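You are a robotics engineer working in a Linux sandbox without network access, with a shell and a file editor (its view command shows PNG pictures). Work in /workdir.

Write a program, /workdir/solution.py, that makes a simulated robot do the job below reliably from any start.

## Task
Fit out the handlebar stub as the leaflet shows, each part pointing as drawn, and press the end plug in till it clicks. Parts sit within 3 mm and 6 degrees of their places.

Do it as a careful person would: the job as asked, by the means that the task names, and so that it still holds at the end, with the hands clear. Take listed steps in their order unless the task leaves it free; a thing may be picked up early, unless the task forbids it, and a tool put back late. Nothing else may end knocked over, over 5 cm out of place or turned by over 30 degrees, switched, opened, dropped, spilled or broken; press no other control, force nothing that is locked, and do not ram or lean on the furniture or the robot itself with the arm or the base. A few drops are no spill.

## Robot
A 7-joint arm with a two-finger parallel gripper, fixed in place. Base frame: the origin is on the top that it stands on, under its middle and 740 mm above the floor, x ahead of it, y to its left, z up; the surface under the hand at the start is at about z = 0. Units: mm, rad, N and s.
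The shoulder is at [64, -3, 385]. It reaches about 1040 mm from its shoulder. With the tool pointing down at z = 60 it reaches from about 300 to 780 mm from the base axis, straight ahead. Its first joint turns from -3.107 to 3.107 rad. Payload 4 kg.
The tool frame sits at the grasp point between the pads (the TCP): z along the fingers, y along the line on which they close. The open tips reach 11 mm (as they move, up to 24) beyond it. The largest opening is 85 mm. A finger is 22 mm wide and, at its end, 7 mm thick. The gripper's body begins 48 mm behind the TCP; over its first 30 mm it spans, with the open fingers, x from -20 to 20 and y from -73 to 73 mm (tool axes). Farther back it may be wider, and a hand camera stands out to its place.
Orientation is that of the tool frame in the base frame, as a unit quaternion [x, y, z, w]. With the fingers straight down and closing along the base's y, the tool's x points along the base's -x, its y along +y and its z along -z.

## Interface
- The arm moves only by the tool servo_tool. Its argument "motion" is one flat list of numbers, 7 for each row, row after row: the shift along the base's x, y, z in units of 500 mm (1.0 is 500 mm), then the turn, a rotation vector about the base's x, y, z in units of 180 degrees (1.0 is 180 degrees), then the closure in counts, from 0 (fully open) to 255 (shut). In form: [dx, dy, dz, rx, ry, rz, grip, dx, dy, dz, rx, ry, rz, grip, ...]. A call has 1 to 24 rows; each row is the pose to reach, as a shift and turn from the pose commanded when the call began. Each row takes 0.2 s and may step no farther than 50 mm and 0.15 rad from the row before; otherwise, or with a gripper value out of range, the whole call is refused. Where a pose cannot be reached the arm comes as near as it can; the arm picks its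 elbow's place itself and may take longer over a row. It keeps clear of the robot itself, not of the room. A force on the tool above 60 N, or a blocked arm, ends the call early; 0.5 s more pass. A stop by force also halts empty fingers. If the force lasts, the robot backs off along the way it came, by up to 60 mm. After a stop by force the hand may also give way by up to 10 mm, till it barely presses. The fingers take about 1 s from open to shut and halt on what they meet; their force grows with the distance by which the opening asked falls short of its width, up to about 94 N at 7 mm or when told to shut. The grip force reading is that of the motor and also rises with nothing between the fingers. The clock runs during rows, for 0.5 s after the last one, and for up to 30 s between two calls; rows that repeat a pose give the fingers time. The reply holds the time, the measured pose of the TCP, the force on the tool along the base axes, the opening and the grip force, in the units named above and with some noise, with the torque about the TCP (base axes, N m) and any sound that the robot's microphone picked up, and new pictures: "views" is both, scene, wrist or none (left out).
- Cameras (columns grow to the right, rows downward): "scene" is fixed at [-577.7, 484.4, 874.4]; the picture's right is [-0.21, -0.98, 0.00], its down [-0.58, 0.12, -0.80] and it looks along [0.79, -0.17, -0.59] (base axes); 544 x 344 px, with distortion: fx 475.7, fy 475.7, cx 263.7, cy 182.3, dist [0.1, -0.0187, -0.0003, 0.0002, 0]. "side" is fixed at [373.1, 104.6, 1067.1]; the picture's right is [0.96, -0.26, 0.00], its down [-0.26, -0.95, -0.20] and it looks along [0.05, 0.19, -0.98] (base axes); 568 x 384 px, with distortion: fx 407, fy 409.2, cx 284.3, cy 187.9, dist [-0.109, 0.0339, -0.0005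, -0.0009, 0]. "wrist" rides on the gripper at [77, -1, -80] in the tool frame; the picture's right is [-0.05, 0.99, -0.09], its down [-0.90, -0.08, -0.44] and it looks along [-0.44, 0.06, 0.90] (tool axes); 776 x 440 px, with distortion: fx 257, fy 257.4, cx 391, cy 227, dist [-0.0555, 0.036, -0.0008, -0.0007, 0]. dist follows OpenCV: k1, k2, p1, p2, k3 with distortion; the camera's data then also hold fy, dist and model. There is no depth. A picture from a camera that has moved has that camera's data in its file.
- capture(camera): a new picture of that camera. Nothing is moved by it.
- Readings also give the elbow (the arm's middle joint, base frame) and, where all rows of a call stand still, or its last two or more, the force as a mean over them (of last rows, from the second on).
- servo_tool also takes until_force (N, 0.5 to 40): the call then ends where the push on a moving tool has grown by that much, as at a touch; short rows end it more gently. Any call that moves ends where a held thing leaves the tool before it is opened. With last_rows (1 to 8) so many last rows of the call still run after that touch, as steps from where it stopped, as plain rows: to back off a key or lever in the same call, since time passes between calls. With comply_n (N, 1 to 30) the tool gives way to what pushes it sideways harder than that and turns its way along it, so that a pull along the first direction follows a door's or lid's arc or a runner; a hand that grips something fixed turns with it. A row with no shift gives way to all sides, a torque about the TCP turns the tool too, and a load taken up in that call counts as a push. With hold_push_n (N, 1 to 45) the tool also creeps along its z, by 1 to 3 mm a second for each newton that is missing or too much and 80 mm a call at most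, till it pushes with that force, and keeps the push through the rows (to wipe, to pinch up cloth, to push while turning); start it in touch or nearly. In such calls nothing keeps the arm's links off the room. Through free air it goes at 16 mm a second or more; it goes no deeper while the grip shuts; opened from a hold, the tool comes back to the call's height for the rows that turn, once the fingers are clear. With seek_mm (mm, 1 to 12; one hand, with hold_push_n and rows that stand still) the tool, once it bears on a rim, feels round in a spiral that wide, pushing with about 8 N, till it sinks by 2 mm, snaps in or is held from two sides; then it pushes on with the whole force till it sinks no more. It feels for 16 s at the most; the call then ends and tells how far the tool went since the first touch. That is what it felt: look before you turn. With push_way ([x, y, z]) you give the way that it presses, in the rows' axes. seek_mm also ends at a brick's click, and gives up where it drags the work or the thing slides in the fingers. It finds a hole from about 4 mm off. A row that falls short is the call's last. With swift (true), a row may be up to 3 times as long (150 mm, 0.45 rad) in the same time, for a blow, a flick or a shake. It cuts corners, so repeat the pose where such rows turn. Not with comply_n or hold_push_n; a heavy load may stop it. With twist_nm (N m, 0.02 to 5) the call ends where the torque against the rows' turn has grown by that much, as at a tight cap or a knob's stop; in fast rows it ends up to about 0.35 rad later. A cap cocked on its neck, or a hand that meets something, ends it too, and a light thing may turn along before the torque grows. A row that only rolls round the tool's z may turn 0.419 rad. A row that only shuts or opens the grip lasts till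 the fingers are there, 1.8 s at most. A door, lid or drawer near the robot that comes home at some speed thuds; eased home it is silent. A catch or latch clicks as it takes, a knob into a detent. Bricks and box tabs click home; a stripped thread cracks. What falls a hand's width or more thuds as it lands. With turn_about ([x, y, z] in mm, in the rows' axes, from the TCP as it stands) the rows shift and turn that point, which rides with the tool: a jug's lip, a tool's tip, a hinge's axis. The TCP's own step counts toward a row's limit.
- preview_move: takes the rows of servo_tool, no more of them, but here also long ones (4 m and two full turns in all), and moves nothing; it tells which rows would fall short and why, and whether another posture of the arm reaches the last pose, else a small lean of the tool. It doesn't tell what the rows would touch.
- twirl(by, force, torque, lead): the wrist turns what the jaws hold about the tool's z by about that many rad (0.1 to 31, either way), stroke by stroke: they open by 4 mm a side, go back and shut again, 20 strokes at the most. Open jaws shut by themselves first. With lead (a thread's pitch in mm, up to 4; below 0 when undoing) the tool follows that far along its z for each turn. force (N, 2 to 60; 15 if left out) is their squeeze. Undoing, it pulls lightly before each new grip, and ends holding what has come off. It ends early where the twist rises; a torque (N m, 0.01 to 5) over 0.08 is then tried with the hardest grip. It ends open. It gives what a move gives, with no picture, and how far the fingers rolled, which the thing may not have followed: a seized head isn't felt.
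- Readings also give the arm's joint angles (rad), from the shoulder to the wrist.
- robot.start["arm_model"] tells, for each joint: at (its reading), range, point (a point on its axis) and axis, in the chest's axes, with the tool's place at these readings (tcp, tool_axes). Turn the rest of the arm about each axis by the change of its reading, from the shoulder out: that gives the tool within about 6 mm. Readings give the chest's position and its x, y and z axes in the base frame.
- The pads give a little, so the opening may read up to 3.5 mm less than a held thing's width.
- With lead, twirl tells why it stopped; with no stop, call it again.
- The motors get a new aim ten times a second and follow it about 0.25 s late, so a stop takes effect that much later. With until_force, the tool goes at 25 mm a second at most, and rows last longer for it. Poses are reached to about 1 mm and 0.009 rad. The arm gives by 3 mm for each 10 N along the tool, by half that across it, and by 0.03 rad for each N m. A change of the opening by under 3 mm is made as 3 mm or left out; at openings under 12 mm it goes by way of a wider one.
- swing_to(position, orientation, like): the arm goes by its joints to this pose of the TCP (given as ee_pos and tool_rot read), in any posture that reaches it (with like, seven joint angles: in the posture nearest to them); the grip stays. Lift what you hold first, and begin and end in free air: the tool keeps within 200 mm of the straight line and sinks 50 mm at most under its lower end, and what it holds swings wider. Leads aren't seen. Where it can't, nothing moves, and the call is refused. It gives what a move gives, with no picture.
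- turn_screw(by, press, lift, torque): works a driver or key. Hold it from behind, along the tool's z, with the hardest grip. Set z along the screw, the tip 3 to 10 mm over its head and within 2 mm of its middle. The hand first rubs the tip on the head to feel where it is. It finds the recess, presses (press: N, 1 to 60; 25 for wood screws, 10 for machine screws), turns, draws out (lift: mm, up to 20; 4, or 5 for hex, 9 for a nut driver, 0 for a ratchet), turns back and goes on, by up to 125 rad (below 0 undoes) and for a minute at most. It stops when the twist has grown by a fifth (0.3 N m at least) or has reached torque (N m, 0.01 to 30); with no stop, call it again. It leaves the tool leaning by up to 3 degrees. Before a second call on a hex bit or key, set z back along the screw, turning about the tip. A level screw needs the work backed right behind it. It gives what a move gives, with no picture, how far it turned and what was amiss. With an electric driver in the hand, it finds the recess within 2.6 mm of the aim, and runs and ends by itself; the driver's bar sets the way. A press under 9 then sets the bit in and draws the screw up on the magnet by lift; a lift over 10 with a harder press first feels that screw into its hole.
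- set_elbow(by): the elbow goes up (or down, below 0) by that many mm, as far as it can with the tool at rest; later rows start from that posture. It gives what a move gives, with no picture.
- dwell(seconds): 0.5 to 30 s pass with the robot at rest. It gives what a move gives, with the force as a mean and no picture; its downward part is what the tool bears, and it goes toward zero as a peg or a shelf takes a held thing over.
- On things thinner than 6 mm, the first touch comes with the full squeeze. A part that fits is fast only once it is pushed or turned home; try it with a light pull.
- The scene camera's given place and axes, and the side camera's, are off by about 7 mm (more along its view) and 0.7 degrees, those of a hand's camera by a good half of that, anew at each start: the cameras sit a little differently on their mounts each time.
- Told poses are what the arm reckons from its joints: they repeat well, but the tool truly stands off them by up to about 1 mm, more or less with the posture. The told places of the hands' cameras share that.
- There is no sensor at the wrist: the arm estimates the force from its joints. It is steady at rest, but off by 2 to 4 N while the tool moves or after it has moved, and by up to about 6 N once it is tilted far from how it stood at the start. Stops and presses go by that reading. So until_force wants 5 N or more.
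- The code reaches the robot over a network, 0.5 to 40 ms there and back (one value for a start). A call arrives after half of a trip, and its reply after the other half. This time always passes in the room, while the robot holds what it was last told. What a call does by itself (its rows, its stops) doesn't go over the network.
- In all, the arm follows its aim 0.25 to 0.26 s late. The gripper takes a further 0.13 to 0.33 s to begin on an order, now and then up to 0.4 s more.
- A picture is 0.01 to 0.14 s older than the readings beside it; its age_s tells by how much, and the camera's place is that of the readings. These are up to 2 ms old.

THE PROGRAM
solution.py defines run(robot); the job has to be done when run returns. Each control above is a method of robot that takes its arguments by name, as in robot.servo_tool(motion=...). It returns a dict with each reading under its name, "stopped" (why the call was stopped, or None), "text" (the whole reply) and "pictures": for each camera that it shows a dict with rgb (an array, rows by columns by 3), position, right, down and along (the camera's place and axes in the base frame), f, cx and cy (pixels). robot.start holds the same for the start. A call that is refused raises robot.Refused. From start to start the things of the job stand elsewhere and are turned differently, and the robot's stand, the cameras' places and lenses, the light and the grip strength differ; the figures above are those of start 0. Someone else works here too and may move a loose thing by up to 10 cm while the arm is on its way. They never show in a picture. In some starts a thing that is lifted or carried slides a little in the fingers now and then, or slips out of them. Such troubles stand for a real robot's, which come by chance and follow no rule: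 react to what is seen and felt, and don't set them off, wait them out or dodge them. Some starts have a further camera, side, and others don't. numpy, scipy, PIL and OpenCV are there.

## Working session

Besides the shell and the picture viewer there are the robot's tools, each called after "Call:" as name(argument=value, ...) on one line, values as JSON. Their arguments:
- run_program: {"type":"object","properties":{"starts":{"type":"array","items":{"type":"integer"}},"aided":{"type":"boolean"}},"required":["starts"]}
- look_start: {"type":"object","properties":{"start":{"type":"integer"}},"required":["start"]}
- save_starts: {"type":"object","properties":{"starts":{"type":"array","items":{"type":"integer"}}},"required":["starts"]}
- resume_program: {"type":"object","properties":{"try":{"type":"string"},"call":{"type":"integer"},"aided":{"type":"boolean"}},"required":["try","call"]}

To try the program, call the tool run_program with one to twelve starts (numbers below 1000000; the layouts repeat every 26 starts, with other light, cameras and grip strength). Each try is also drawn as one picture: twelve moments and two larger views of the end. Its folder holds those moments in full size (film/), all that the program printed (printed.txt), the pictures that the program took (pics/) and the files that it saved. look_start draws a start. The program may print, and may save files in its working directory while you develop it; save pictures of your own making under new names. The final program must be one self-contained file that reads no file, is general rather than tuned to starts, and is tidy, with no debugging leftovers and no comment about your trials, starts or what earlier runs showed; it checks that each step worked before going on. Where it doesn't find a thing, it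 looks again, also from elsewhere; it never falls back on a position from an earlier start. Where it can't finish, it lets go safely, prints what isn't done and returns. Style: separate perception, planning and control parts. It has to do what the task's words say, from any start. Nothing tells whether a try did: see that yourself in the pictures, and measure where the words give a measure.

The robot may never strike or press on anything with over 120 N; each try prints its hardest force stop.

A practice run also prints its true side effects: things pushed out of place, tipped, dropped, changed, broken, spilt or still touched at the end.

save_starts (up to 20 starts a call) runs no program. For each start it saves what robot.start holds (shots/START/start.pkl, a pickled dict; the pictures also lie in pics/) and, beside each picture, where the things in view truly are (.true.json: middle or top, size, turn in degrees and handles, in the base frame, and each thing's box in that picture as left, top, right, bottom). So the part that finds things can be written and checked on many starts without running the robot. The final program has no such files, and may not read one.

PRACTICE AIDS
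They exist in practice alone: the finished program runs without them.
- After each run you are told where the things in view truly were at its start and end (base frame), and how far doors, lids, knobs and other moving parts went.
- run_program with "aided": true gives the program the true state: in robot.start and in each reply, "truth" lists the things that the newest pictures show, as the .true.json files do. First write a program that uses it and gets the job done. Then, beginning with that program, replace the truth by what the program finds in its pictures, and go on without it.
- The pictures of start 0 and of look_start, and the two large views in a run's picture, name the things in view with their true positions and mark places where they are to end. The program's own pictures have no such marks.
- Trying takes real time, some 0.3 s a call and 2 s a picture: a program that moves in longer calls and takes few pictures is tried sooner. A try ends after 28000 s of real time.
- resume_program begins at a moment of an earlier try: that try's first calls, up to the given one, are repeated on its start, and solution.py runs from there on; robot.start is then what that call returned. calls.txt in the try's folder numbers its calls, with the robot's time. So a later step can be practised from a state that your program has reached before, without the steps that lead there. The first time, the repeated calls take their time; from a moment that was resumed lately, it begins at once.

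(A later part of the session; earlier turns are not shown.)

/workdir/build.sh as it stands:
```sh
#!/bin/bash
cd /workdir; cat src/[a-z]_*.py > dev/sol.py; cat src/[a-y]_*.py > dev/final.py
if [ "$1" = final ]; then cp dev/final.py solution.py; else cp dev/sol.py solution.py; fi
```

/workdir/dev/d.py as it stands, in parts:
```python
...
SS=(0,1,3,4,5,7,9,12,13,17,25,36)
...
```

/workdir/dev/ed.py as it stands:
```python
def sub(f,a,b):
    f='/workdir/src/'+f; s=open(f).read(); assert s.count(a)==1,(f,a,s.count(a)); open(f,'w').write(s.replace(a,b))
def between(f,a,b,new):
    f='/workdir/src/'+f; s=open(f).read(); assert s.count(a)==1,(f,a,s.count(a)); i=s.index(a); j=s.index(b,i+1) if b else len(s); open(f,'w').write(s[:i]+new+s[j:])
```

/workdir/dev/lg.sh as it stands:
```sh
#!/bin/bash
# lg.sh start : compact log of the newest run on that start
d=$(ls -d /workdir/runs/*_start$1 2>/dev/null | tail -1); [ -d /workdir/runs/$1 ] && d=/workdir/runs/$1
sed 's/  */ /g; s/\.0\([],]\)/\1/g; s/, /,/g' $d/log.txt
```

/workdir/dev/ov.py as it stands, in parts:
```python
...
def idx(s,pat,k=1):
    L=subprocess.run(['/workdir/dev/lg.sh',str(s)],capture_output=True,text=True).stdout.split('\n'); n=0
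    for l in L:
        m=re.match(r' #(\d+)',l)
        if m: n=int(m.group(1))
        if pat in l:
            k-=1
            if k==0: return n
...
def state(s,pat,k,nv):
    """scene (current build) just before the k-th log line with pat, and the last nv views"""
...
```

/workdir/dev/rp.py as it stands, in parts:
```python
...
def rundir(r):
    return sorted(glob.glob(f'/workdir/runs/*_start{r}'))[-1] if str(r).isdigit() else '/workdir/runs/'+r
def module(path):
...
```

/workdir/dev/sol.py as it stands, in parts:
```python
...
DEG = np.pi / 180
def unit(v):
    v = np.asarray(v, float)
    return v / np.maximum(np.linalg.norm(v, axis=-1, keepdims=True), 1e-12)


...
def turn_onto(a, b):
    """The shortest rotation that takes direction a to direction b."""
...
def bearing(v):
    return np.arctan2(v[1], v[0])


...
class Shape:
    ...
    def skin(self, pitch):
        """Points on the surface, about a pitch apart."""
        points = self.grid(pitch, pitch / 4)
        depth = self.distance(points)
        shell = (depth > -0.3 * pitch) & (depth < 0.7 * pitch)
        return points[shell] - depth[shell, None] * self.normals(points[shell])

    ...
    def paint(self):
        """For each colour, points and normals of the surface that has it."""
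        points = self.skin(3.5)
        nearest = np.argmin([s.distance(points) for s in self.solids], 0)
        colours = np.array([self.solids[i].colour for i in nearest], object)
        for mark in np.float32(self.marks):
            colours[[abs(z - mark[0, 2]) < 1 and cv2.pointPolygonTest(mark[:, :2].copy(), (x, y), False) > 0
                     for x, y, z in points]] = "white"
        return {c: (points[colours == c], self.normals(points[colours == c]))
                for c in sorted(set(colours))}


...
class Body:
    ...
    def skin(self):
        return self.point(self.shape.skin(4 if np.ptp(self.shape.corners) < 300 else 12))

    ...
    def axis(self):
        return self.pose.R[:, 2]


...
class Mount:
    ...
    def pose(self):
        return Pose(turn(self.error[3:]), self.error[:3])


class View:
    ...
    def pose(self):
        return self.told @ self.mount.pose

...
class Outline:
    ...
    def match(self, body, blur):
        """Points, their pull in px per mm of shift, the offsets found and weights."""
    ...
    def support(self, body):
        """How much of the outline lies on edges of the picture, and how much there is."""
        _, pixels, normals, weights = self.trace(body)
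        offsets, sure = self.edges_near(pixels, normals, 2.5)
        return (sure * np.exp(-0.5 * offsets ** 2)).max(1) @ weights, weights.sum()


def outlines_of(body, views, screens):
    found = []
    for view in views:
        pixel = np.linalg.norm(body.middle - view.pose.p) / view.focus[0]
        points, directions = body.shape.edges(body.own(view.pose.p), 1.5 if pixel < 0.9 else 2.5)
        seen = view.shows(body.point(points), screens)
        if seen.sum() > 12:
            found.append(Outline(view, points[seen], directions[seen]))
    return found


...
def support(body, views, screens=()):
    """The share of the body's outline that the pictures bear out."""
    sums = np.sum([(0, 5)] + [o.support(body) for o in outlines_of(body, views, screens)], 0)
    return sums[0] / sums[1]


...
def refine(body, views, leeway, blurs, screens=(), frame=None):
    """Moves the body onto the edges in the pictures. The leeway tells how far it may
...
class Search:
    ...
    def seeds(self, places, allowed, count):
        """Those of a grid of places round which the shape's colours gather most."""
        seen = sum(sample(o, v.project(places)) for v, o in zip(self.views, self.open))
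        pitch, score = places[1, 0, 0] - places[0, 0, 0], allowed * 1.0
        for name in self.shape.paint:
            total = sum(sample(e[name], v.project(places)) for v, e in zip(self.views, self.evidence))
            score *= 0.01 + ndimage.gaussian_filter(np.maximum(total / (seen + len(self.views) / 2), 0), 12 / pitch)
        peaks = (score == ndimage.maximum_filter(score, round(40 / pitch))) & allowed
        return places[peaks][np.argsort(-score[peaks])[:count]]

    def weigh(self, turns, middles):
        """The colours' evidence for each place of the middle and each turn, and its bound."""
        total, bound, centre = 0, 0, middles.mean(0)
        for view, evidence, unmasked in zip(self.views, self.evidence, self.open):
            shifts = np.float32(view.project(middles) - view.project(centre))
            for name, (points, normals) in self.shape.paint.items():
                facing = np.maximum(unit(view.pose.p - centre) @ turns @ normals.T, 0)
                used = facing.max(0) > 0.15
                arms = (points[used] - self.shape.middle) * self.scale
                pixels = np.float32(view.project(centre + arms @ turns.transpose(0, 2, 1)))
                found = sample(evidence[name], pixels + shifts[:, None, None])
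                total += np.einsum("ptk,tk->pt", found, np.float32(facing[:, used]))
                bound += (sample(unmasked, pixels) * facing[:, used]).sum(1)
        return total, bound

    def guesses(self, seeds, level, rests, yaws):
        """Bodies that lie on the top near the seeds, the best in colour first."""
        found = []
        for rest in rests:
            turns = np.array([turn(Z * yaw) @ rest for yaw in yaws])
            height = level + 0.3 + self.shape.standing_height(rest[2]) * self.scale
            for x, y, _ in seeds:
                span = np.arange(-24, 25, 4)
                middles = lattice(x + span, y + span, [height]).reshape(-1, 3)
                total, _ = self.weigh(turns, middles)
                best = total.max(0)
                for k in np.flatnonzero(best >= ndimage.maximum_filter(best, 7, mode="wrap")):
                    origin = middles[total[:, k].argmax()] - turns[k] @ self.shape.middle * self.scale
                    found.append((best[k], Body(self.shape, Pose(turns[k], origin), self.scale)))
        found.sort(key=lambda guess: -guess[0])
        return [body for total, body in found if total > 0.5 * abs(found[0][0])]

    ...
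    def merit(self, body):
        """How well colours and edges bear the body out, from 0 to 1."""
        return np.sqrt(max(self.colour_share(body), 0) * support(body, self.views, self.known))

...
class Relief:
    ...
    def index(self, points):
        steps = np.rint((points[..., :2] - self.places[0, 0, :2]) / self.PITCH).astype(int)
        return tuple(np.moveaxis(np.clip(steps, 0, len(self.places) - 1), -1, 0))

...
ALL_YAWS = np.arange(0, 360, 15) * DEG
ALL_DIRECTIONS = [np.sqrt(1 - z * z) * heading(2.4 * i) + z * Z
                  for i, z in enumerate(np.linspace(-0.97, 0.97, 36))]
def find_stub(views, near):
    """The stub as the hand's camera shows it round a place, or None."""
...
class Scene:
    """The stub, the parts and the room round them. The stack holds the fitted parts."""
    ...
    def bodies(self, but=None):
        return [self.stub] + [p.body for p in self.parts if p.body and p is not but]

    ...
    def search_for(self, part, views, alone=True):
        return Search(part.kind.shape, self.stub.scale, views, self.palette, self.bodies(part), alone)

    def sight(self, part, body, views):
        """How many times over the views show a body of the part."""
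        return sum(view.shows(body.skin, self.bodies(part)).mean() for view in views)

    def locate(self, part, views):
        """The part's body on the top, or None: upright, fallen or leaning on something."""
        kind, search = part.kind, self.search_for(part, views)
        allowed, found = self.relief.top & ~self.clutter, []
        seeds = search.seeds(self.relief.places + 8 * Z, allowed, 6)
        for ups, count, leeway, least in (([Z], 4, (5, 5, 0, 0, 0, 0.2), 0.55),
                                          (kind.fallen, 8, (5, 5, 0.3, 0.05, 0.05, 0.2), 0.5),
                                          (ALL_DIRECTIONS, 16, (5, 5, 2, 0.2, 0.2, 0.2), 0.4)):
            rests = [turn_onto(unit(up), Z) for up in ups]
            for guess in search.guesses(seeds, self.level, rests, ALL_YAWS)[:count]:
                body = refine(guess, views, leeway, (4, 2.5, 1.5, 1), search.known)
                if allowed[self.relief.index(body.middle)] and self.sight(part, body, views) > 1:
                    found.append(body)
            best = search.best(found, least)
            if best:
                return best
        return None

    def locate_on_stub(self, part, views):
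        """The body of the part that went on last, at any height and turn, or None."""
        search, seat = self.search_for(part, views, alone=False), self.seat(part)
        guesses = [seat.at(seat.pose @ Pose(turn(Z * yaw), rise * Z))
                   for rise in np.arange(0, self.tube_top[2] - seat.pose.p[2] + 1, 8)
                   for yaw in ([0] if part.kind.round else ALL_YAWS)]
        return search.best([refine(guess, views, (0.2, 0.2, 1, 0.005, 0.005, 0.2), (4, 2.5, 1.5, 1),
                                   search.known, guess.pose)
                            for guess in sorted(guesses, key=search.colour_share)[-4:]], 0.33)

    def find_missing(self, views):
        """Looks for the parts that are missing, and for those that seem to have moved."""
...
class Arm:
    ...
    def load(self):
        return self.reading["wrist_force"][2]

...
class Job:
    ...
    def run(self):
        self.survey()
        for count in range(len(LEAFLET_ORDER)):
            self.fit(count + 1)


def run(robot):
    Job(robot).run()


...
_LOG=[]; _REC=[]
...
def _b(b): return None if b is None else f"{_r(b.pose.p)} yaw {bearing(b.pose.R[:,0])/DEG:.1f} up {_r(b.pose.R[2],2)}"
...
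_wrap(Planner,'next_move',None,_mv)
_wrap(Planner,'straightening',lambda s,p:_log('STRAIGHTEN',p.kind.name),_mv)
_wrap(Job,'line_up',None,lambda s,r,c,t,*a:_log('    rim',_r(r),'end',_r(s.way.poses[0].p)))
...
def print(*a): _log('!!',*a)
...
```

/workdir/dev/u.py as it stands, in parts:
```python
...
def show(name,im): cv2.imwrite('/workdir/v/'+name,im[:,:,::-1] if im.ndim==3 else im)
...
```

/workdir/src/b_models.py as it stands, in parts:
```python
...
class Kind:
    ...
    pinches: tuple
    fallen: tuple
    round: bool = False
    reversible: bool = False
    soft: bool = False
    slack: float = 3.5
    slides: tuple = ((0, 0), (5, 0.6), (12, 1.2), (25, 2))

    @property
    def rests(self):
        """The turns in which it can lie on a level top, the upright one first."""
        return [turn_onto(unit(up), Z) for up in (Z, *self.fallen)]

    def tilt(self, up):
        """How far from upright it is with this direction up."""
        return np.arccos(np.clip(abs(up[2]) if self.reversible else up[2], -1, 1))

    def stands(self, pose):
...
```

View /workdir/v/a.jpg

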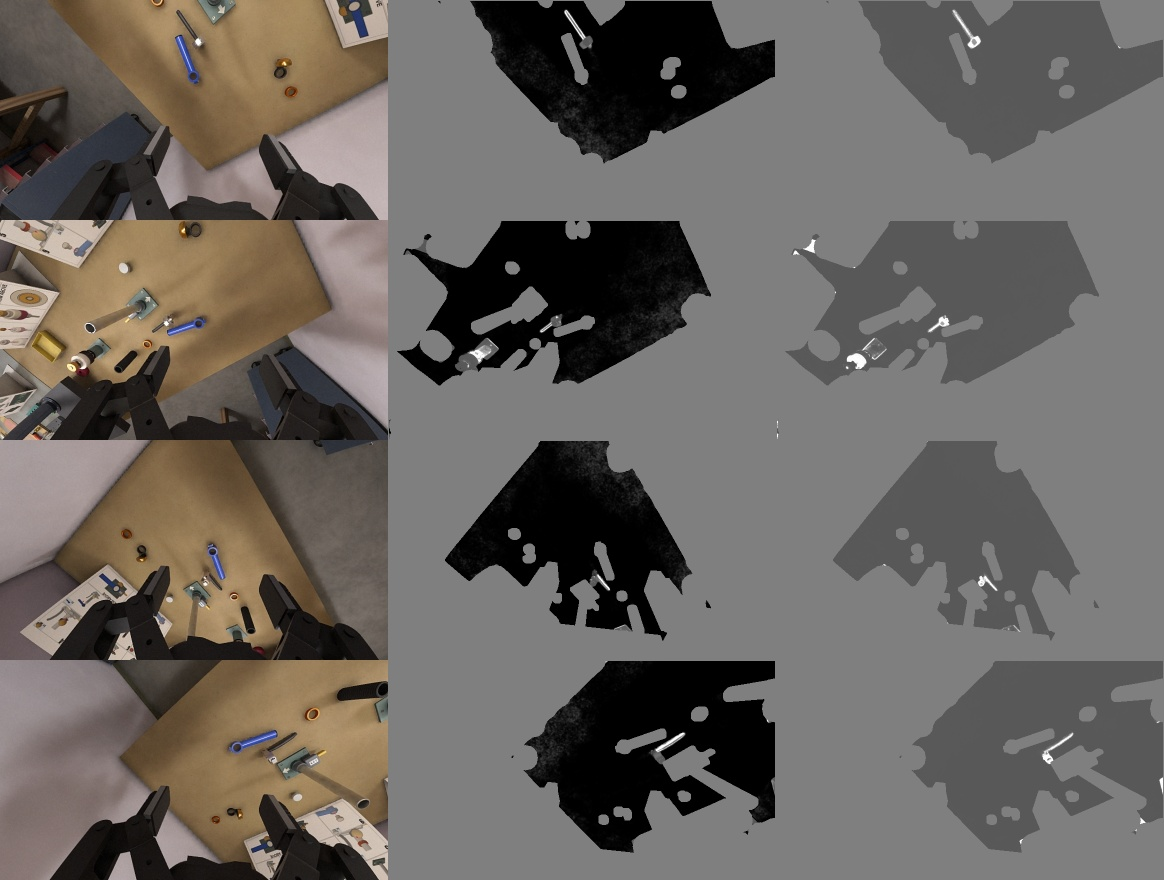

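```bash
cd /workdir && cat > /tmp/e7.py <<'EOF'
import sys; sys.path.insert(0,'/workdir/dev')
from ed import *
f='d_find.py'
sub(f,'''        pitch, score = places[1, 0, 0] - places[0, 0, 0], allowed * 1.0''','''        pitch, score = places[1, 0, 0] - places[0, 0, 0], 1.0 * (allowed & (seen > 1.5))''')
sub(f,'''round(40 / pitch))) & allowed''','''round(40 / pitch))) & (score > score.max() / 5)''')
sub(f,'''        found = []
        for rest in rests:''','''        reach = 4 * round(max(np.ptp(self.shape.corners, axis=0).max() / 9, 3))
        span, found = np.arange(-min(reach, 48), min(reach, 48) + 1, 4), []
        for rest in rests:''')
sub(f,'''                span = np.arange(-24, 25, 4)
''','')
sub('a_geometry.py','''        points = self.skin(3.5)
''','''        points = np.random.default_rng(0).permutation(self.skin(3.5))[:600]
''')
sub(f,'''    def weigh(self, turns, middles):
        """The colours' evidence for each place of the middle and each turn, and its bound."""''','''    def weigh(self, turns, middles, stride=1):
        """The colours' evidence for each place of the middle and each turn, and its bound."""''')
sub(f,'used = facing.max(0) > 0.15','used = np.flatnonzero(facing.max(0) > 0.15)[::stride]')
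sub(f,'self.weigh(turns, middles)\n','self.weigh(turns, middles, stride)\n')
sub(f,'def guesses(self, seeds, level, rests, yaws):','def guesses(self, seeds, level, rests, yaws, stride=1):')
sub('a_geometry.py','[:600]','')
f='f_scene.py'
sub(f,'''            for guess in search.guesses(seeds, self.level, rests, ALL_YAWS)[:count]:''','''            for guess in search.guesses(seeds[:1 + 24 // len(rests)], self.level, rests, ALL_YAWS, 3)[:count]:''')
sub(f,'self.sight(part, body, views) > 1:','self.sight(part, body, views) > 1.4:')
EOF
python /tmp/e7.py; ./build.sh; cd dev; python - <<'EOF'
from ov import *
N,sc,V=state(1,'locate brake',2,4); sc.find_missing(V)
p=sc.parts[1]; p.kind=N.replace(p.kind,fallen=p.kind.fallen[:2]); sc.locate(p,V)
print('\n'.join(N._LOG))
EOF
python - <<'EOF'
from d import *
import sol
for s in SS:
    L,V,c=load(s); t=time.time(); sol._LOG.clear(); sc=Scene(find_stub(V[7:8],c),V)
    print(s,round(bearing(sc.stub.pose.R[:,0])/DEG,1),[(p.kind.name[-4:],round(float(sc.search_for(p,V).merit(p.body)),2),round(float(support(p.body,V,sc.bodies(p))),2)) if p.body and p.body.axis[2]>0.9999 else 'BAD' for p in sc.parts],round(time.time()-t))
EOF
```

```text
    locate bar end [670.6, 80.0, -7.0] yaw 164.6 up [-0.0, 0.0, 1.0] 0.73 0.4s  | err [-1.1, 0.6, -0.7] yaw -0.4 tilt 0/1
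    locate brake lever [618.9, 148.8, 52.6] yaw -178.6 up [-1.0, 0.0, 0.07] 0.54 1.1s  | err [-0.4, 0.7, -0.9] yaw 0.4 tilt 86/86
    locate brake lever [619.0, 148.7, 53.1] yaw -177.5 up [-1.0, 0.0, 0.06] 0.53 7.3s  | err [-0.2, 0.6, -0.5] yaw 1.5 tilt 86/86
0 5.7 [('fter', 0.6, 0.5), ('ever', 0.51, 0.53), 'BAD', ('ring', 0.72, 0.62), ('grip', 0.75, 0.68), ('ring', 0.69, 0.6), (' end', 0.66, 0.58), ('plug', 0.76, 0.73)] 40
1 1.7 [('fter', 0.66, 0.66), ('ever', 0.58, 0.61), ('bell', 0.61, 0.63), ('ring', 0.61, 0.77), ('grip', 0.89, 0.9), ('ring', 0.57, 0.82), (' end', 0.73, 0.73), ('plug', 0.76, 0.75)] 13
3 2.2 [('fter', 0.59, 0.55), ('ever', 0.6, 0.63), ('bell', 0.62, 0.58), ('ring', 0.71, 0.76), ('grip', 0.82, 0.85), ('ring', 0.69, 0.78), (' end', 0.7, 0.66), ('plug', 0.74, 0.76)] 18
4 4.1 [('fter', 0.62, 0.56), ('ever', 0.65, 0.62), ('bell', 0.5, 0.55), ('ring', 0.67, 0.69), ('grip', 0.78, 0.74), ('ring', 0.51, 0.75), (' end', 0.69, 0.6), ('plug', 0.76, 0.72)] 22
5 -2.7 [('fter', 0.55, 0.52), ('ever', 0.58, 0.56), ('bell', 0.53, 0.56), ('ring', 0.76, 0.67), ('grip', 0.76, 0.73), ('ring', 0.75, 0.67), (' end', 0.73, 0.65), ('plug', 0.75, 0.69)] 17
7 -83.9 [('fter', 0.58, 0.6), ('ever', 0.65, 0.63), ('bell', 0.63, 0.64), ('ring', 0.72, 0.68), ('grip', 0.8, 0.79), ('ring', 0.65, 0.68), (' end', 0.69, 0.68), ('plug', 0.73, 0.74)] 19
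9 -0.9 [('fter', 0.54, 0.52), ('ever', 0.56, 0.59), 'BAD', ('ring', 0.78, 0.65), ('grip', 0.72, 0.73), ('ring', 0.69, 0.72), (' end', 0.71, 0.63), ('plug', 0.77, 0.77)] 22
12 42.7 [('fter', 0.59, 0.56), ('ever', 0.69, 0.69), ('bell', 0.55, 0.61), ('ring', 0.74, 0.73), ('grip', 0.84, 0.83), ('ring', 0.71, 0.74), (' end', 0.63, 0.65), ('plug', 0.67, 0.71)] 16
13 44.4 [('fter', 0.62, 0.61), ('ever', 0.57, 0.66), ('bell', 0.66, 0.66), ('ring', 0.76, 0.77), ('grip', 0.83, 0.87), ('ring', 0.71, 0.74), (' end', 0.72, 0.71), ('plug', 0.75, 0.74)] 13
17 -2.7 [('fter', 0.54, 0.49), 'BAD', ('bell', 0.44, 0.53), ('ring', 0.56, 0.68), ('grip', 0.79, 0.78), ('ring', 0.55, 0.69), (' end', 0.7, 0.57), ('plug', 0.78, 0.77)] 43
25 1.9 [('fter', 0.56, 0.48), ('ever', 0.59, 0.59), 'BAD', ('ring', 0.71, 0.6), ('grip', 0.72, 0.73), ('ring', 0.66, 0.62), (' end', 0.7, 0.57), ('plug', 0.8, 0.78)] 20
36 4.4 [('fter', 0.57, 0.5), ('ever', 0.54, 0.54), ('bell', 0.48, 0.51), ('ring', 0.72, 0.63), ('grip', 0.75, 0.71), ('ring', 0.7, 0.64), (' end', 0.72, 0.59), ('plug', 0.8, 0.75)] 22
```

```bash
cd /workdir && cat > /tmp/e8.py <<'EOF'
import sys; sys.path.insert(0,'/workdir/dev')
from ed import *
f='f_scene.py'
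between(f,'    def locate(self, part, views):','    def locate_on_stub','''    def locate(self, part, views):
        """The part's body on the top, or None. It is looked for upright, then fallen, then
        leaning on something; the less likely a pose is, the more merit it has to show."""
        search, allowed = self.search_for(part, views), self.relief.top & ~self.clutter
        seeds, best, score = search.seeds(self.relief.places + 8 * Z, allowed, 6), None, 0
        for ups, count, leeway, doubt, enough in (
                ([Z], 4, (5, 5, 0, 0, 0, 0.2), 0, 0.55),
                (part.kind.fallen, 8, (5, 5, 0.3, 0.05, 0.05, 0.2), 0.05, 0.42),
                (ALL_DIRECTIONS, 16, (5, 5, 2, 0.2, 0.2, 0.2), 0.09, 0.33)):
            rests = [turn_onto(unit(up), Z) for up in ups]
            for guess in search.guesses(seeds[:1 + 24 // len(ups)], self.level, rests, ALL_YAWS, 3)[:count]:
                body = refine(guess, views, leeway, (4, 2.5, 1.5, 1), search.known)
                merit = search.merit(body) - doubt
                if merit > score and allowed[self.relief.index(body.middle)] and self.sight(part, body, views) > 1.4:
                    best, score = body, merit
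            if score > enough:
                return best
        return None

''')
between('b_models.py','    @property\n    def rests','    def tilt','')
EOF
python /tmp/e8.py; ./build.sh; cd dev; cat > t18.py <<'EOF'
from d import *
import sol
for s in map(int,sys.argv[1:]):
    L,V,c=load(s); t=time.time(); sol._LOG.clear(); sc=Scene(find_stub(V[7:8],c),V)
    print(s,round(bearing(sc.stub.pose.R[:,0])/DEG,1),[round(float(sc.search_for(p,V).merit(p.body)),2) if p.body and p.body.axis[2]>0.9999 else 'BAD '+str(sol._b(p.body)) for p in sc.parts],round(time.time()-t))
EOF
python t18.py 0 9 17 25
cat > sm.py <<'EOF'
"""sm.py run... : one-paragraph summary per try"""
import sys,re,glob,os
for r in sys.argv[1:]:
  for d in (sorted(glob.glob(f'/workdir/runs/*_start{r}'))[-1:] if r.isdigit() else sorted(glob.glob(f'/workdir/runs/{r}*'),key=lambda d:int(d.split('start')[1]))):
    out=[]; last={}
    for l in open(d+'/log.txt'):
        l=l.strip()
        if l.startswith('PLAN'):
            m=re.match(r'PLAN (?:\w+ )?(\w+) (stub|SHIFT) \[(?:\(\(.*?\), (-?\d+))?',l); out.append((m[1]+('>' if m[2]=='SHIFT' else ':')+(m[3] or 'tip')) if m else 'NOPLAN')
        elif l.startswith('!!'): out.append('!'+' '.join(l.split(': ')[-1].split()[:4]).replace('it ',''))
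        elif l.startswith('STRAI'): out.append('STRAIGHTEN')
        elif 'REFUSED' in l: out.append('REF')
        elif l.startswith('forget'): out.append('forget-'+l.split()[-1])
        elif l.startswith('locate') and 'None' in l: out.append('none')
        elif l.startswith('#'):
            for k in('thud','snap'):
                if k in l: out.append(k)
            if re.search(r'3r \[0.0, 0.0, 0.0\] \d+ 4 ',l.replace('-0.0','0.0')): out.append('seek')
        elif l.startswith('follow stub'):
            m=re.search(r'stub (?:\w+ )?(\w+) +(LOST)? d.*off (\S+) (\S+) merit (\S+)(.*yaw (\S+))?',l); last[m[1]]=f"{m[3]}/{m[4]}"+(f"({m[7]})" if m[7] and m[7]!='0.0' else '')+f"/{m[5]}"+(m[2] or '')
    print(os.path.basename(d),', '.join(out[:70]),'|',' '.join(f'{k} {v}' for k,v in last.items()))
EOF
```

```text
0 5.7 [0.6, 0.51, 0.48, 0.72, 0.74, 0.69, 0.67, 0.76] 18
9 -0.9 [0.54, 0.56, 0.5, 0.78, 0.72, 0.69, 0.71, 0.76] 16
17 -2.7 [0.54, 0.52, 0.44, 0.56, 0.78, 0.55, 0.7, 0.78] 23
25 1.9 [0.56, 0.59, 0.49, 0.71, 0.72, 0.67, 0.7, 0.8] 14
```

Call:
run_program(starts=[0,1,2,3], aided=true)

```text
start 0: the program ran to its end; ended at 6683 s after 2506 calls; force stops 0; side effects: stub bell on the floor; picture: runs/016_start0/film.png
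truly, at the start (base frame, mm): gear shifter middle [436.0, 219.0, 7.0], turned 64.0 degrees; brake lever middle [479.0, 441.0, 50.0], turned -68.0 degrees; brass bell middle [288.0, 412.0, 19.0], turned -139.0 degrees; lock ring middle [657.0, 321.0, 5.0], turned -64.0 degrees; rubber grip middle [143.0, 333.0, 45.0], turned 31.0 degrees; lock ring middle [538.0, 163.0, 5.0], turned 38.0 degrees; blue bar end middle [617.0, 238.0, 11.0], turned 12.0 degrees; end plug middle [382.0, 394.0, 11.0], turned -112.0 degrees; brass thumb nut middle [83.0, 282.0, 110.0], turned 6.0 degrees; clamping flange middle [83.0, 282.0, 97.0], turned 6.0 degrees; felt wheel middle [83.0, 282.0, 83.0], turned 6.0 degrees; worn wheel middle [83.0, 282.0, 65.0], turned 6.0 degrees; arbor shaft middle [83.0, 282.0, 62.0], turned 6.0 degrees
truly, at the end (base frame, mm): gear shifter middle [344.0, 318.0, 28.0], turned 6.0 degrees; brake lever middle [392.0, 322.0, 84.0], turned 5.0 degrees; brass bell middle [843.0, -224.0, -721.0], turned -106.0 degrees; lock ring middle [657.0, 321.0, 5.0], turned -64.0 degrees; rubber grip middle [143.0, 333.0, 45.0], turned 31.0 degrees; lock ring middle [538.0, 163.0, 5.0], turned 38.0 degrees; blue bar end middle [617.0, 238.0, 11.0], turned 12.0 degrees; end plug middle [382.0, 394.0, 11.0], turned -112.0 degrees

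start 1: the program ran to its end; ended at 6499 s after 2591 calls; force stops 0; side effects: none; picture: runs/016_start1/film.png
truly, at the start (base frame, mm): gear shifter middle [663.0, 272.0, 1.0], turned -134.0 degrees; brake lever middle [784.0, 69.0, 48.0], turned 149.0 degrees; brass bell middle [806.0, 301.0, 14.0], turned -118.0 degrees; lock ring middle [891.0, 297.0, -1.0], turned 90.0 degrees; rubber grip middle [366.0, 122.0, 43.0], turned -175.0 degrees; lock ring middle [453.0, 122.0, -1.0], turned 29.0 degrees; blue bar end middle [636.0, 105.0, 6.0], turned 135.0 degrees; end plug middle [591.0, 349.0, 5.0], turned -20.0 degrees; brass thumb nut middle [256.0, 223.0, 107.0], turned 1.0 degrees; clamping flange middle [256.0, 223.0, 93.0], turned 1.0 degrees; felt wheel middle [256.0, 223.0, 80.0], turned 1.0 degrees; worn wheel middle [256.0, 223.0, 61.0], turned 1.0 degrees; arbor shaft middle [256.0, 223.0, 58.0], turned 1.0 degrees
truly, at the end (base frame, mm): gear shifter middle [517.0, 240.0, 24.0], turned 1.0 degrees; brake lever middle [569.0, 241.0, 85.0], turned 1.0 degrees; brass bell middle [547.0, 228.0, 68.0], turned 3.0 degrees; lock ring middle [546.0, 241.0, 66.0], turned 33.0 degrees; rubber grip middle [366.0, 122.0, 43.0], turned -175.0 degrees; lock ring middle [546.0, 241.0, 76.0], turned 17.0 degrees; blue bar end middle [636.0, 105.0, 6.0], turned 135.0 degrees; end plug middle [591.0, 349.0, 5.0], turned -20.0 degrees

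start 2: the program ran to its end; ended at 994 s after 440 calls; force stops 0; side effects: none; picture: runs/016_start2/film.png
truly, at the start (base frame, mm): gear shifter middle [580.0, 274.0, -2.0], turned -47.0 degrees; brake lever middle [352.0, 162.0, 46.0], turned 43.0 degrees; brass bell middle [717.0, 334.0, 12.0], turned -171.0 degrees; lock ring middle [670.0, 104.0, -4.0], turned 131.0 degrees; rubber grip middle [336.0, 372.0, 41.0], turned -132.0 degrees; lock ring middle [496.0, 321.0, -4.0], turned -14.0 degrees; blue bar end middle [525.0, 144.0, 3.0], turned 110.0 degrees; end plug middle [246.0, 208.0, 3.0], turned -142.0 degrees
truly, at the end (base frame, mm): gear shifter middle [371.0, 302.0, 21.0], turned 3.0 degrees; brake lever middle [422.0, 305.0, 84.0], turned 3.0 degrees; brass bell middle [401.0, 290.0, 66.0], turned 4.0 degrees; lock ring middle [400.0, 304.0, 63.0], turned 32.0 degrees; rubber grip middle [400.0, 303.0, 119.0], turned -101.0 degrees; lock ring middle [400.0, 304.0, 174.0], turned 68.0 degrees; blue bar end middle [448.0, 306.0, 191.0], turned 2.0 degrees; end plug middle [400.0, 304.0, 204.0], turned 42.0 degrees; brass thumb nut middle [111.0, 275.0, 107.0], turned 4.0 degrees; clamping flange middle [111.0, 275.0, 93.0], turned 4.0 degrees; felt wheel middle [111.0, 275.0, 79.0], turned 4.0 degrees; worn wheel middle [111.0, 275.0, 60.0], turned 4.0 degrees; handlebar leaflet middle [583.0, 604.0, 134.0], turned -2.0 degrees

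start 3: the program ran to its end; ended at 6896 s after 2814 calls; force stops 0; side effects: none; picture: runs/016_start3/film.png
truly, at the start (base frame, mm): gear shifter middle [772.0, 362.0, 2.0], turned -46.0 degrees; brake lever middle [410.0, 378.0, 51.0], turned -71.0 degrees; brass bell middle [584.0, 287.0, 16.0], turned 109.0 degrees; lock ring middle [408.0, 149.0, 0.0], turned -72.0 degrees; rubber grip middle [323.0, 273.0, 46.0], turned -124.0 degrees; lock ring middle [545.0, 207.0, 0.0], turned 40.0 degrees; blue bar end middle [623.0, 56.0, 7.0], turned 157.0 degrees; end plug middle [467.0, 348.0, 7.0], turned 11.0 degrees
truly, at the end (base frame, mm): gear shifter middle [423.0, 262.0, 26.0], turned 3.0 degrees; brake lever middle [476.0, 265.0, 90.0], turned 2.0 degrees; brass bell middle [453.0, 250.0, 72.0], turned -1.0 degrees; lock ring middle [454.0, 264.0, 69.0], turned 111.0 degrees; rubber grip middle [454.0, 264.0, 126.0], turned 31.0 degrees; lock ring middle [454.0, 264.0, 183.0], turned -7.0 degrees; blue bar end middle [623.0, 56.0, 7.0], turned 157.0 degrees; end plug middle [467.0, 348.0, 7.0], turned 11.0 degrees
```

```bash
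cd /workdir; python dev/sm.py 016
```

```text
(no output)
```

```bash
cd /workdir; python dev/sm.py 016_ | cut -c1-900; dev/lg.sh 0 | grep -m1 -B8 -A2 "left the tool" | cut -c1-200
```

```text
016_start0 shifter:25, lever:-10, bell>-5, !slid in the, bell:45, !slipped out of, forget-bell, thud, none, none, none, none, none, REF, none, none, none, !wasn't found., none, none, none, none, REF, none, none, none, !wasn't found., none, none, none, none, REF, none, none, none, !wasn't found., none, none, none, none, REF, none, none, none, !wasn't found., none, none, none, none, REF, none, none, none, !wasn't found., none, none, none, none, REF, none, none, none, !wasn't found., none, none, none, none, REF, none, none | shifter 0.0/0.2(-0.1)/0.52 lever -0.1/-0.2(0.4)/0.55
016_start1 shifter>0, shifter:25, lever:-10, !slipped out of, forget-lever, lever:-10, bell:-35, !slipped out of, forget-bell, bell:-35, ring:45, !slid in the, none, forget-ring, none, ring:45, !slid in the, none, forget-ring, none, none, none, none, none, none, none, none, none, none, none, none, none, none, none, none, !wasn't found., none, none, none, none, none, none, none, none, none, none, none, none, none, none, !wasn't found., none, none, none, none, none, none, none, none, none, none, none, none, none, none, !wasn't found., none, none, none, none | shifter -0.1/-0.3(0.5)/0.45 lever 0.1/-1.5(-0.7)/0.39 bell 0.1/2.8(1.6)/0.22 ring -0.0/-0.0/0.25
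016_start2 shifter:45, !slid in the, STRAIGHTEN, shifter:45, !things aren't where they, STRAIGHTEN, shifter:45, lever:-10, bell:45, ring:45, grip:5, !slid in the, ring:25, !slid in the, end:0, !slid in the, plug:0, !slid in the, snap | shifter 0.0/-0.6(0.1)/0.44 lever 0.1/-0.4(0.2)/0.42 bell 0.0/0.9(0.6)/0.54 ring 0.1/-0.0/0.53 grip 0.0/0.0/0.69 end 0.8/-1.3(0.4)/0.60 plug 0.8/14.3/0.75
016_start3 shifter>35, REF, REF, REF, thud, !slipped out of, forget-shifter, shifter:25, seek, !stuck on the, lever:0, bell>0, bell:30, seek, ring:45, grip:20, !slid in the, ring:0, !slid in the, none, forget-ring, none, none, none, none, none, none, none, none, !wasn't found., none, none, none, none, none, none, none, !wasn't found., none, none, none, none, none, none, none, !wasn't found., none, none, none, none, none, none, none, !wasn't found., none, none, none, none, none, none, none, !wasn't found., none, none, none, none, none, none, none, !wasn't found. | shifter 0.1/1.1(-0.0)/0.44 lever 0.1/0.3(0.2)/0.49 bell 0.1/-3.3(-0.4)/0.53 ring 0.2/-0.0/0.31 grip 0.1/0.0/0.68
 follow top bell d [0.3,0,-0.3] rot [-0,-0,-0.6] sup 0.54>0.57 | err [0.6,-0.8,0] yaw -0.1 tilt 0/0
 #139 333s servo 16r [0.4,0.1,-60.3] 10 -> [560.5,82.3,65.9] F [0,-3,3] w 46.0 0.0 
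 #140 333s servo 1r [0,0,0] -> [560.4,82,66] F [0,-2,3] w 46.0 0.1 PIC 
 follow top bell d [0.3,-0.1,-0.4] rot [-0,-0,-0.2] sup 0.56>0.62 | err [0.8,-0.9,-0.4] yaw -0.3 tilt 0/0
 #141 336s servo 11r [0.3,-0.1,-40.4] 10 -> [560.7,81.8,25.9] F [-0,-2,3] w 45.6 0.1 
 #142 337s servo 1r [0,0,0] -> [560.5,81.8,26.1] F [-0,-2,3] w 46.0 0.1 PIC 
 follow top bell d [0.1,0,-0.1] rot [-0,-0,0.1] sup 0.55>0.57 | err [0.9,-0.9,-0.4] yaw -0.1 tilt 0/0
 #143 340s servo 3r [0,0,0] -> [560.5,82.1,26.1] F [0,-2,3] w 28.8 79.5 
 #144 341s servo 18r [-0.1,0.3,263] -> [559.7,81.8,137.7] F [0,-2,2] w 21.6 0.1 stopped in row 8: the held thing left the tool; the commanded pose is now the measured one 
!! Step 3,bell: it slipped out of the fingers.
 forget bell
```

```bash
cd /workdir && ls && wc -l src/*.py && cat src/p_job.py
```

```text
build.sh
dev
pics
runs
shots
solution.py
src
start0
v
   428 src/a_geometry.py
   224 src/b_models.py
   231 src/c_vision.py
   141 src/d_find.py
    46 src/e_relief.py
   211 src/f_scene.py
   469 src/h_plan.py
   125 src/m_control.py
   354 src/p_job.py
    67 src/z_debug.py
  2296 total


# =============================================================================
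# The job
# =============================================================================

MOST_STEPS = 24
MOST_CORRECTIONS = 5
MOST_OFFERS = 5


@dataclass
class Hold:
    """A part in the fingers, the way by which it was taken, and how often it may still
    be offered to the tube before it is set down and taken anew."""

    part: Part
    grasp: Grasp
    source: Access
    offers: int


class Job:
    """Fits the parts one after the other, checking each step."""

    def __init__(self, robot):
        self.arm = Arm(robot)
        self.scene = self.hand = None
        self.target = self.way = self.hold = None
        self.stack_checked, self.clicked = True, False
        self.shunned, self.corrected = [], []

    @property
    def planner(self):
        return Planner(self.scene, self.hand, self.arm.kinematics, self.shunned)

    # Looking round

    def views_from(self, poses):
        self.arm.spread(OPENINGS[-1])
        views = []
        for pose in poses:
            try:
                self.arm.swing(pose)
                views.append(self.arm.look())
            except Hindered:
                continue
        return views

    def survey(self):
        arm, kinematics = self.arm, self.arm.kinematics
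        spots = spot_stub_feet([View(p, Mount()) for p in arm.reading["pictures"].values()])
        ahead = [520 * heading(bearing(arm.pose.p) + a * DEG) for a in (0, -35, 35, -70, 70)]
        for place in [*spots[:3], *ahead]:
            views = self.views_from(viewpoints(kinematics, place, FIRST_LOOKS))
            stub = find_stub(views, place) if views else None
            if stub:
                views = self.views_from(viewpoints(kinematics, stub.pose.p, SURVEY)) or views
                self.scene = Scene(stub, views)
                self.hand = Hand(views[0].hand.pose.inverse() @ views[0].pose)
                return
        raise Setback("the stub wasn't found")

    def look_round(self, place):
        planner = self.planner
        poses = [pose for pose in viewpoints(self.arm.kinematics, place, SEARCH)
                 if planner.over_relief([pose.shifted(-40 * Z)], OPENINGS[-1])]
        views = self.views_from(poses)
        if views:
            self.scene.find_missing(views)

    def look_for(self, parts):
        """Looks for what has left its place, and farther round if none of the parts is
        known. Returns those that are."""
        scene = self.scene
        while scene.lost_at:
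            place = scene.lost_at.pop()
            if scene.missing:
                self.look_round(place)
        for offset in [0 * Z] + [230 * heading(a * DEG) for a in range(0, 360, 60)]:
            if not any(part.body for part in parts):
                self.look_round(scene.stub.pose.p + offset)
        if not any(part.body for part in parts):
            raise Setback("it wasn't found")
        return [part for part in parts if part.body]

    def check_stack(self):
        views = self.views_from(viewpoints(self.arm.kinematics, self.scene.stub.pose.p, INSPECTION))
        if not views:
            raise Setback("the stub couldn't be looked at")
        self.scene.check_stack(views)
        self.stack_checked = True

    # Moving along a planned way

    def enter(self, way):
        self.target = way.poses[0]
        self.arm.swing(way.poses[-1])
        self.way = way

    def stretch_to(self, rise):
        poses = self.way.poses
        return self.way.stretch(self.arm.height, min(poses[0].p[2] + rise, poses[-1].p[2]))

    def sink_to(self, height, force=10, step=4):
        """Goes straight down. Tells whether it ended early at a touch."""
        return self.arm.feel([self.arm.aim.shifted((height - self.arm.aim.p[2]) * Z)], force, step)

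    def withdraw(self):
        if self.way:
            way = self.way.passing(self.arm.pose)
            self.arm.move(way.stretch(self.arm.height, way.poses[-1].p[2]), 15)
            self.way = None

    # Taking, carrying and letting go

    def approach(self, part, way):
        """Brings the open fingers round a part, looking at it on the way down."""
        arm, scene, views = self.arm, self.scene, []
        part.body = way.body
        play = ON_STUB if part in scene.stack else STANDING if part.upright else LYING
        self.enter(way)
        arm.spread(way.opening)
        for rise in (200, 100, 40, 0):
            if rise >= 100 and play is not ON_STUB:
                arm.move(self.stretch_to(rise))
            elif arm.feel(self.stretch_to(rise)) and arm.height > self.way.poses[0].p[2] + 2.5:
                raise Hindered("the hand met something on its way down")
            view, before = arm.look(), part.body
            if rise >= 100:
                scene.watch(view)
            if part.body and not scene.follow(part, [view], play, earlier=views) and play is not ON_STUB:
                scene.forget(part)
            if scene.lost_at or part.body.distance_moved(way.body) > 7:
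                raise Setback("things aren't where they were")
            views = [view] if part.body.distance_moved(before) > 3 else [*views, view]
            self.way = way.ending_at(part.body.pose @ way.grasp.tool)
        if arm.pose.distance(self.way.poses[0], 0) > 2:
            arm.feel(self.way.poses[:1])

    def take(self, move):
        arm, part, way = self.arm, move.part, move.picking
        self.approach(part, way)
        squeeze = (1.5 if move.to_stub else 4) if part.kind.soft else 7
        if not arm.grip(way.grasp.width, squeeze, part.kind.soft):
            arm.spread(way.opening)
            raise Hindered("the fingers didn't get hold of it")
        across = arm.pose.R[:, 1]
        centred = part.body.pose.shifted(across * (across @ (arm.pose.p - self.way.poses[0].p)))
        self.hold = Hold(part, replace(way.grasp, tool=centred.inverse() @ arm.pose), way,
                         MOST_OFFERS * move.to_stub)

    def track_held(self):
        part = self.hold.part
        part.body = part.body.at(self.arm.pose @ self.hold.grasp.tool.inverse())
        return part

    def check_held(self, view):
        """Sees how the part sits in the fingers. Tells whether it was made out."""
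        part, tool = self.track_held(), self.arm.pose
        seen = self.scene.follow(part, [view], IN_HAND, tool @ Pose(p=14 * Z))
        self.hold.grasp = replace(self.hold.grasp, tool=part.body.pose.inverse() @ tool)
        return seen

    def keep_to(self, way, offset=0):
        """Fits the way to the grasp as it now is, unless that needs a new plan."""
        tool = way.body.pose @ self.hold.grasp.tool
        if tool.distance(way.poses[0], 100) > 7:
            raise Setback("it slid in the fingers")
        self.way = way.ending_at(tool.shifted(offset))

    def let_go(self):
        part, self.hold = self.track_held(), None
        self.arm.spread(self.way.opening)
        return part

    def set_down(self, way):
        """Puts the held part on the top by a planned way, else back where it was."""
        arm, hold = self.arm, self.hold
        self.enter(way or hold.source)
        sure = way and self.check_held(arm.look())
        if sure:
            self.keep_to(way)
        arm.move(self.stretch_to(100))
        early = arm.feel(self.stretch_to(3)) or arm.feel(self.stretch_to(-1), 6, 0.5)
        sure = sure and not (early and arm.height > self.way.poses[0].p[2] + 3)
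        part = self.let_go()
        if not (sure and part.upright):
            self.scene.forget(part)

    # Fitting

    def confirm_hold(self, view):
        if not self.check_held(view):
            self.hold.offers = 0
            raise Setback("it isn't in the fingers as it was taken")

    def line_up(self, way):
        """Holds the part just over the tube. Returns the tool's height as they meet."""
        arm, scene = self.arm, self.scene
        rim = scene.tube_top[2] - way.body.corners[:, 2].min()
        self.enter(way)
        for gap in (35, 5):
            arm.move(self.stretch_to(rim + gap), 12)
            view = arm.look()
            self.confirm_hold(view)
            self.keep_to(way, scene.tube_offset(view))
        arm.move(self.stretch_to(rim + 4), 3)
        return self.way.poses[0].p[2] + rim

    def thread_on(self, rim):
        arm, part = self.arm, self.hold.part
        force = 15 if part.kind is PLUG else 9
        if self.sink_to(rim - 8, force, 0.8) and arm.height > rim - 3.5:
            arm.press(force, 3, seek_mm=4)
        self.confirm_hold(arm.look())
        tube_end = part.body.pose.local(self.scene.tube_top)
        depth = self.scene.tube_top[2] - part.body.corners[:, 2].min()
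        if depth < 3.5 or np.hypot(*tube_end[:2]) > 6 or part.body.axis[2] < np.cos(6 * DEG):
            raise Setback("it didn't go onto the tube")

    def lower(self, body):
        """Brings the held part down the tube to the body's height, and lets it go."""
        arm, end = self.arm, body.pose(self.hold.grasp.tool.p)[2]
        if arm.height > end + 4 and self.sink_to(end + 3, 12) and arm.height > end + 20:
            raise Setback("it stuck on the tube")
        self.sink_to(end - 0.5, 6, 0.5)
        self.leave_on_stub(self.let_go())

    def leave_on_stub(self, part):
        if part not in self.scene.stack:
            self.scene.stack.append(part)
        part.body, self.stack_checked = self.scene.seat(part), False

    def mount(self, way):
        self.hold.offers -= 1
        self.thread_on(self.line_up(way))
        self.lower(way.body)

    def straighten(self, way):
        """Turns the held part round the tube to where the way leads."""
        start, grasp = self.track_held().body.pose, self.hold.grasp
        end = Pose(way.body.pose.R, np.append(way.body.pose.p[:2], start.p[2] + 1))
        self.arm.feel([start.toward(end, share) @ grasp.tool for share in np.linspace(0.2, 1, 5)], 12)
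        self.way = way
        self.lower(way.body)

    def carry_out(self, move):
        if move.part in self.scene.stack:
            self.corrected.append(move.part)
            self.stack_checked = False
            self.take(move)
            self.straighten(move.placing)
        else:
            self.take(move)
            self.withdraw()
            (self.mount if move.to_stub else self.set_down)(move.placing)

    def deliver(self):
        """Goes on with a part that is still held after a setback."""
        hold, planner = self.hold, self.planner
        way = planner.mounting(hold.part, hold.grasp) if hold.offers else None
        if way and not way.blockers:
            self.mount(way)
        else:
            hold.offers = 0
            self.set_down(planner.setting_down(hold.part, hold.grasp))

    def press_plug(self):
        """Presses on the plug's cap with the tips of the shut fingers."""
        arm, plug = self.arm, self.scene.stack[-1]
        above = viewpoints(arm.kinematics, self.scene.stub.pose.p, STRAIGHT_DOWN)[0]
        home = Pose(above.R, self.scene.seat(plug).point(8 * Z) + finger_reach(0) * Z)
        self.enter(Access(plug.body, None, 0, [home, above], 0, []))
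        arm.spread(0)
        self.stack_checked = False
        self.sink_to(home.p[2] + 16)
        self.sink_to(home.p[2] - 2, 8, 1)
        for force in (25, 45):
            if not arm.clicked:
                arm.press(force, 8)
        while not arm.clicked and arm.load < 52 and arm.height > home.p[2] - 3 and not arm.reading["stopped"]:
            arm.servo([arm.aim.shifted(-1.5 * Z)] * 2)
        if not arm.clicked:
            raise Setback("the plug didn't click")

    # The order of things

    def recover(self):
        """Takes note of a part that has slipped out, and brings the hand up."""
        if self.hold and not self.arm.gripping:
            part, self.hold = self.track_held(), None
            over_tube = np.hypot(*(part.body.pose.p - self.scene.tube_top)[:2]) < 8
            if part in self.scene.stack or over_tube and part in self.scene.due:
                self.leave_on_stub(part)
            else:
                self.scene.forget(part)
                self.stack_checked = not self.scene.stack
            if self.way:
                self.arm.spread(self.way.opening)
        self.withdraw()

    def correction(self):
        """The move that sets the lowest crooked part straight, or None."""
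        moves = (self.planner.straightening(part) for part in self.scene.stack
                 if not self.scene.sits_well(part) and self.corrected.count(part) < MOST_CORRECTIONS)
        return next(filter(None, moves), None)

    def step(self, count):
        """Does the next thing toward having so many parts fitted. Tells whether they are."""
        scene = self.scene
        self.recover()
        if self.hold:
            self.deliver()
            return False
        if not self.stack_checked:
            self.check_stack()
        move = self.correction()
        if not move and len(scene.stack) < count:
            parts = self.look_for(scene.due)
            move = self.planner.next_move(parts)
            if not move:
                self.shunned.clear()
                scene.forget(parts[0])
                raise Setback("the hand has no way to it")
        if move:
            self.carry_out(move)
        elif count == len(LEAFLET_ORDER) and not self.arm.clicked:
            self.press_plug()
        else:
            return True
        return False

    def fit(self, count):
        self.shunned.clear()
        self.arm.heard = ""
        for _ in range(MOST_STEPS):
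            try:
                if self.step(count):
                    return
            except Setback as setback:
                print(f"Step {count}, {LEAFLET_ORDER[count - 1].name}: {setback}.")
                if isinstance(setback, Hindered) and self.target:
                    self.shunned.append(self.target)
        raise Setback("too many tries failed")

    def run(self):
        self.survey()
        for count in range(len(LEAFLET_ORDER)):
            self.fit(count + 1)


def run(robot):
    Job(robot).run()
```

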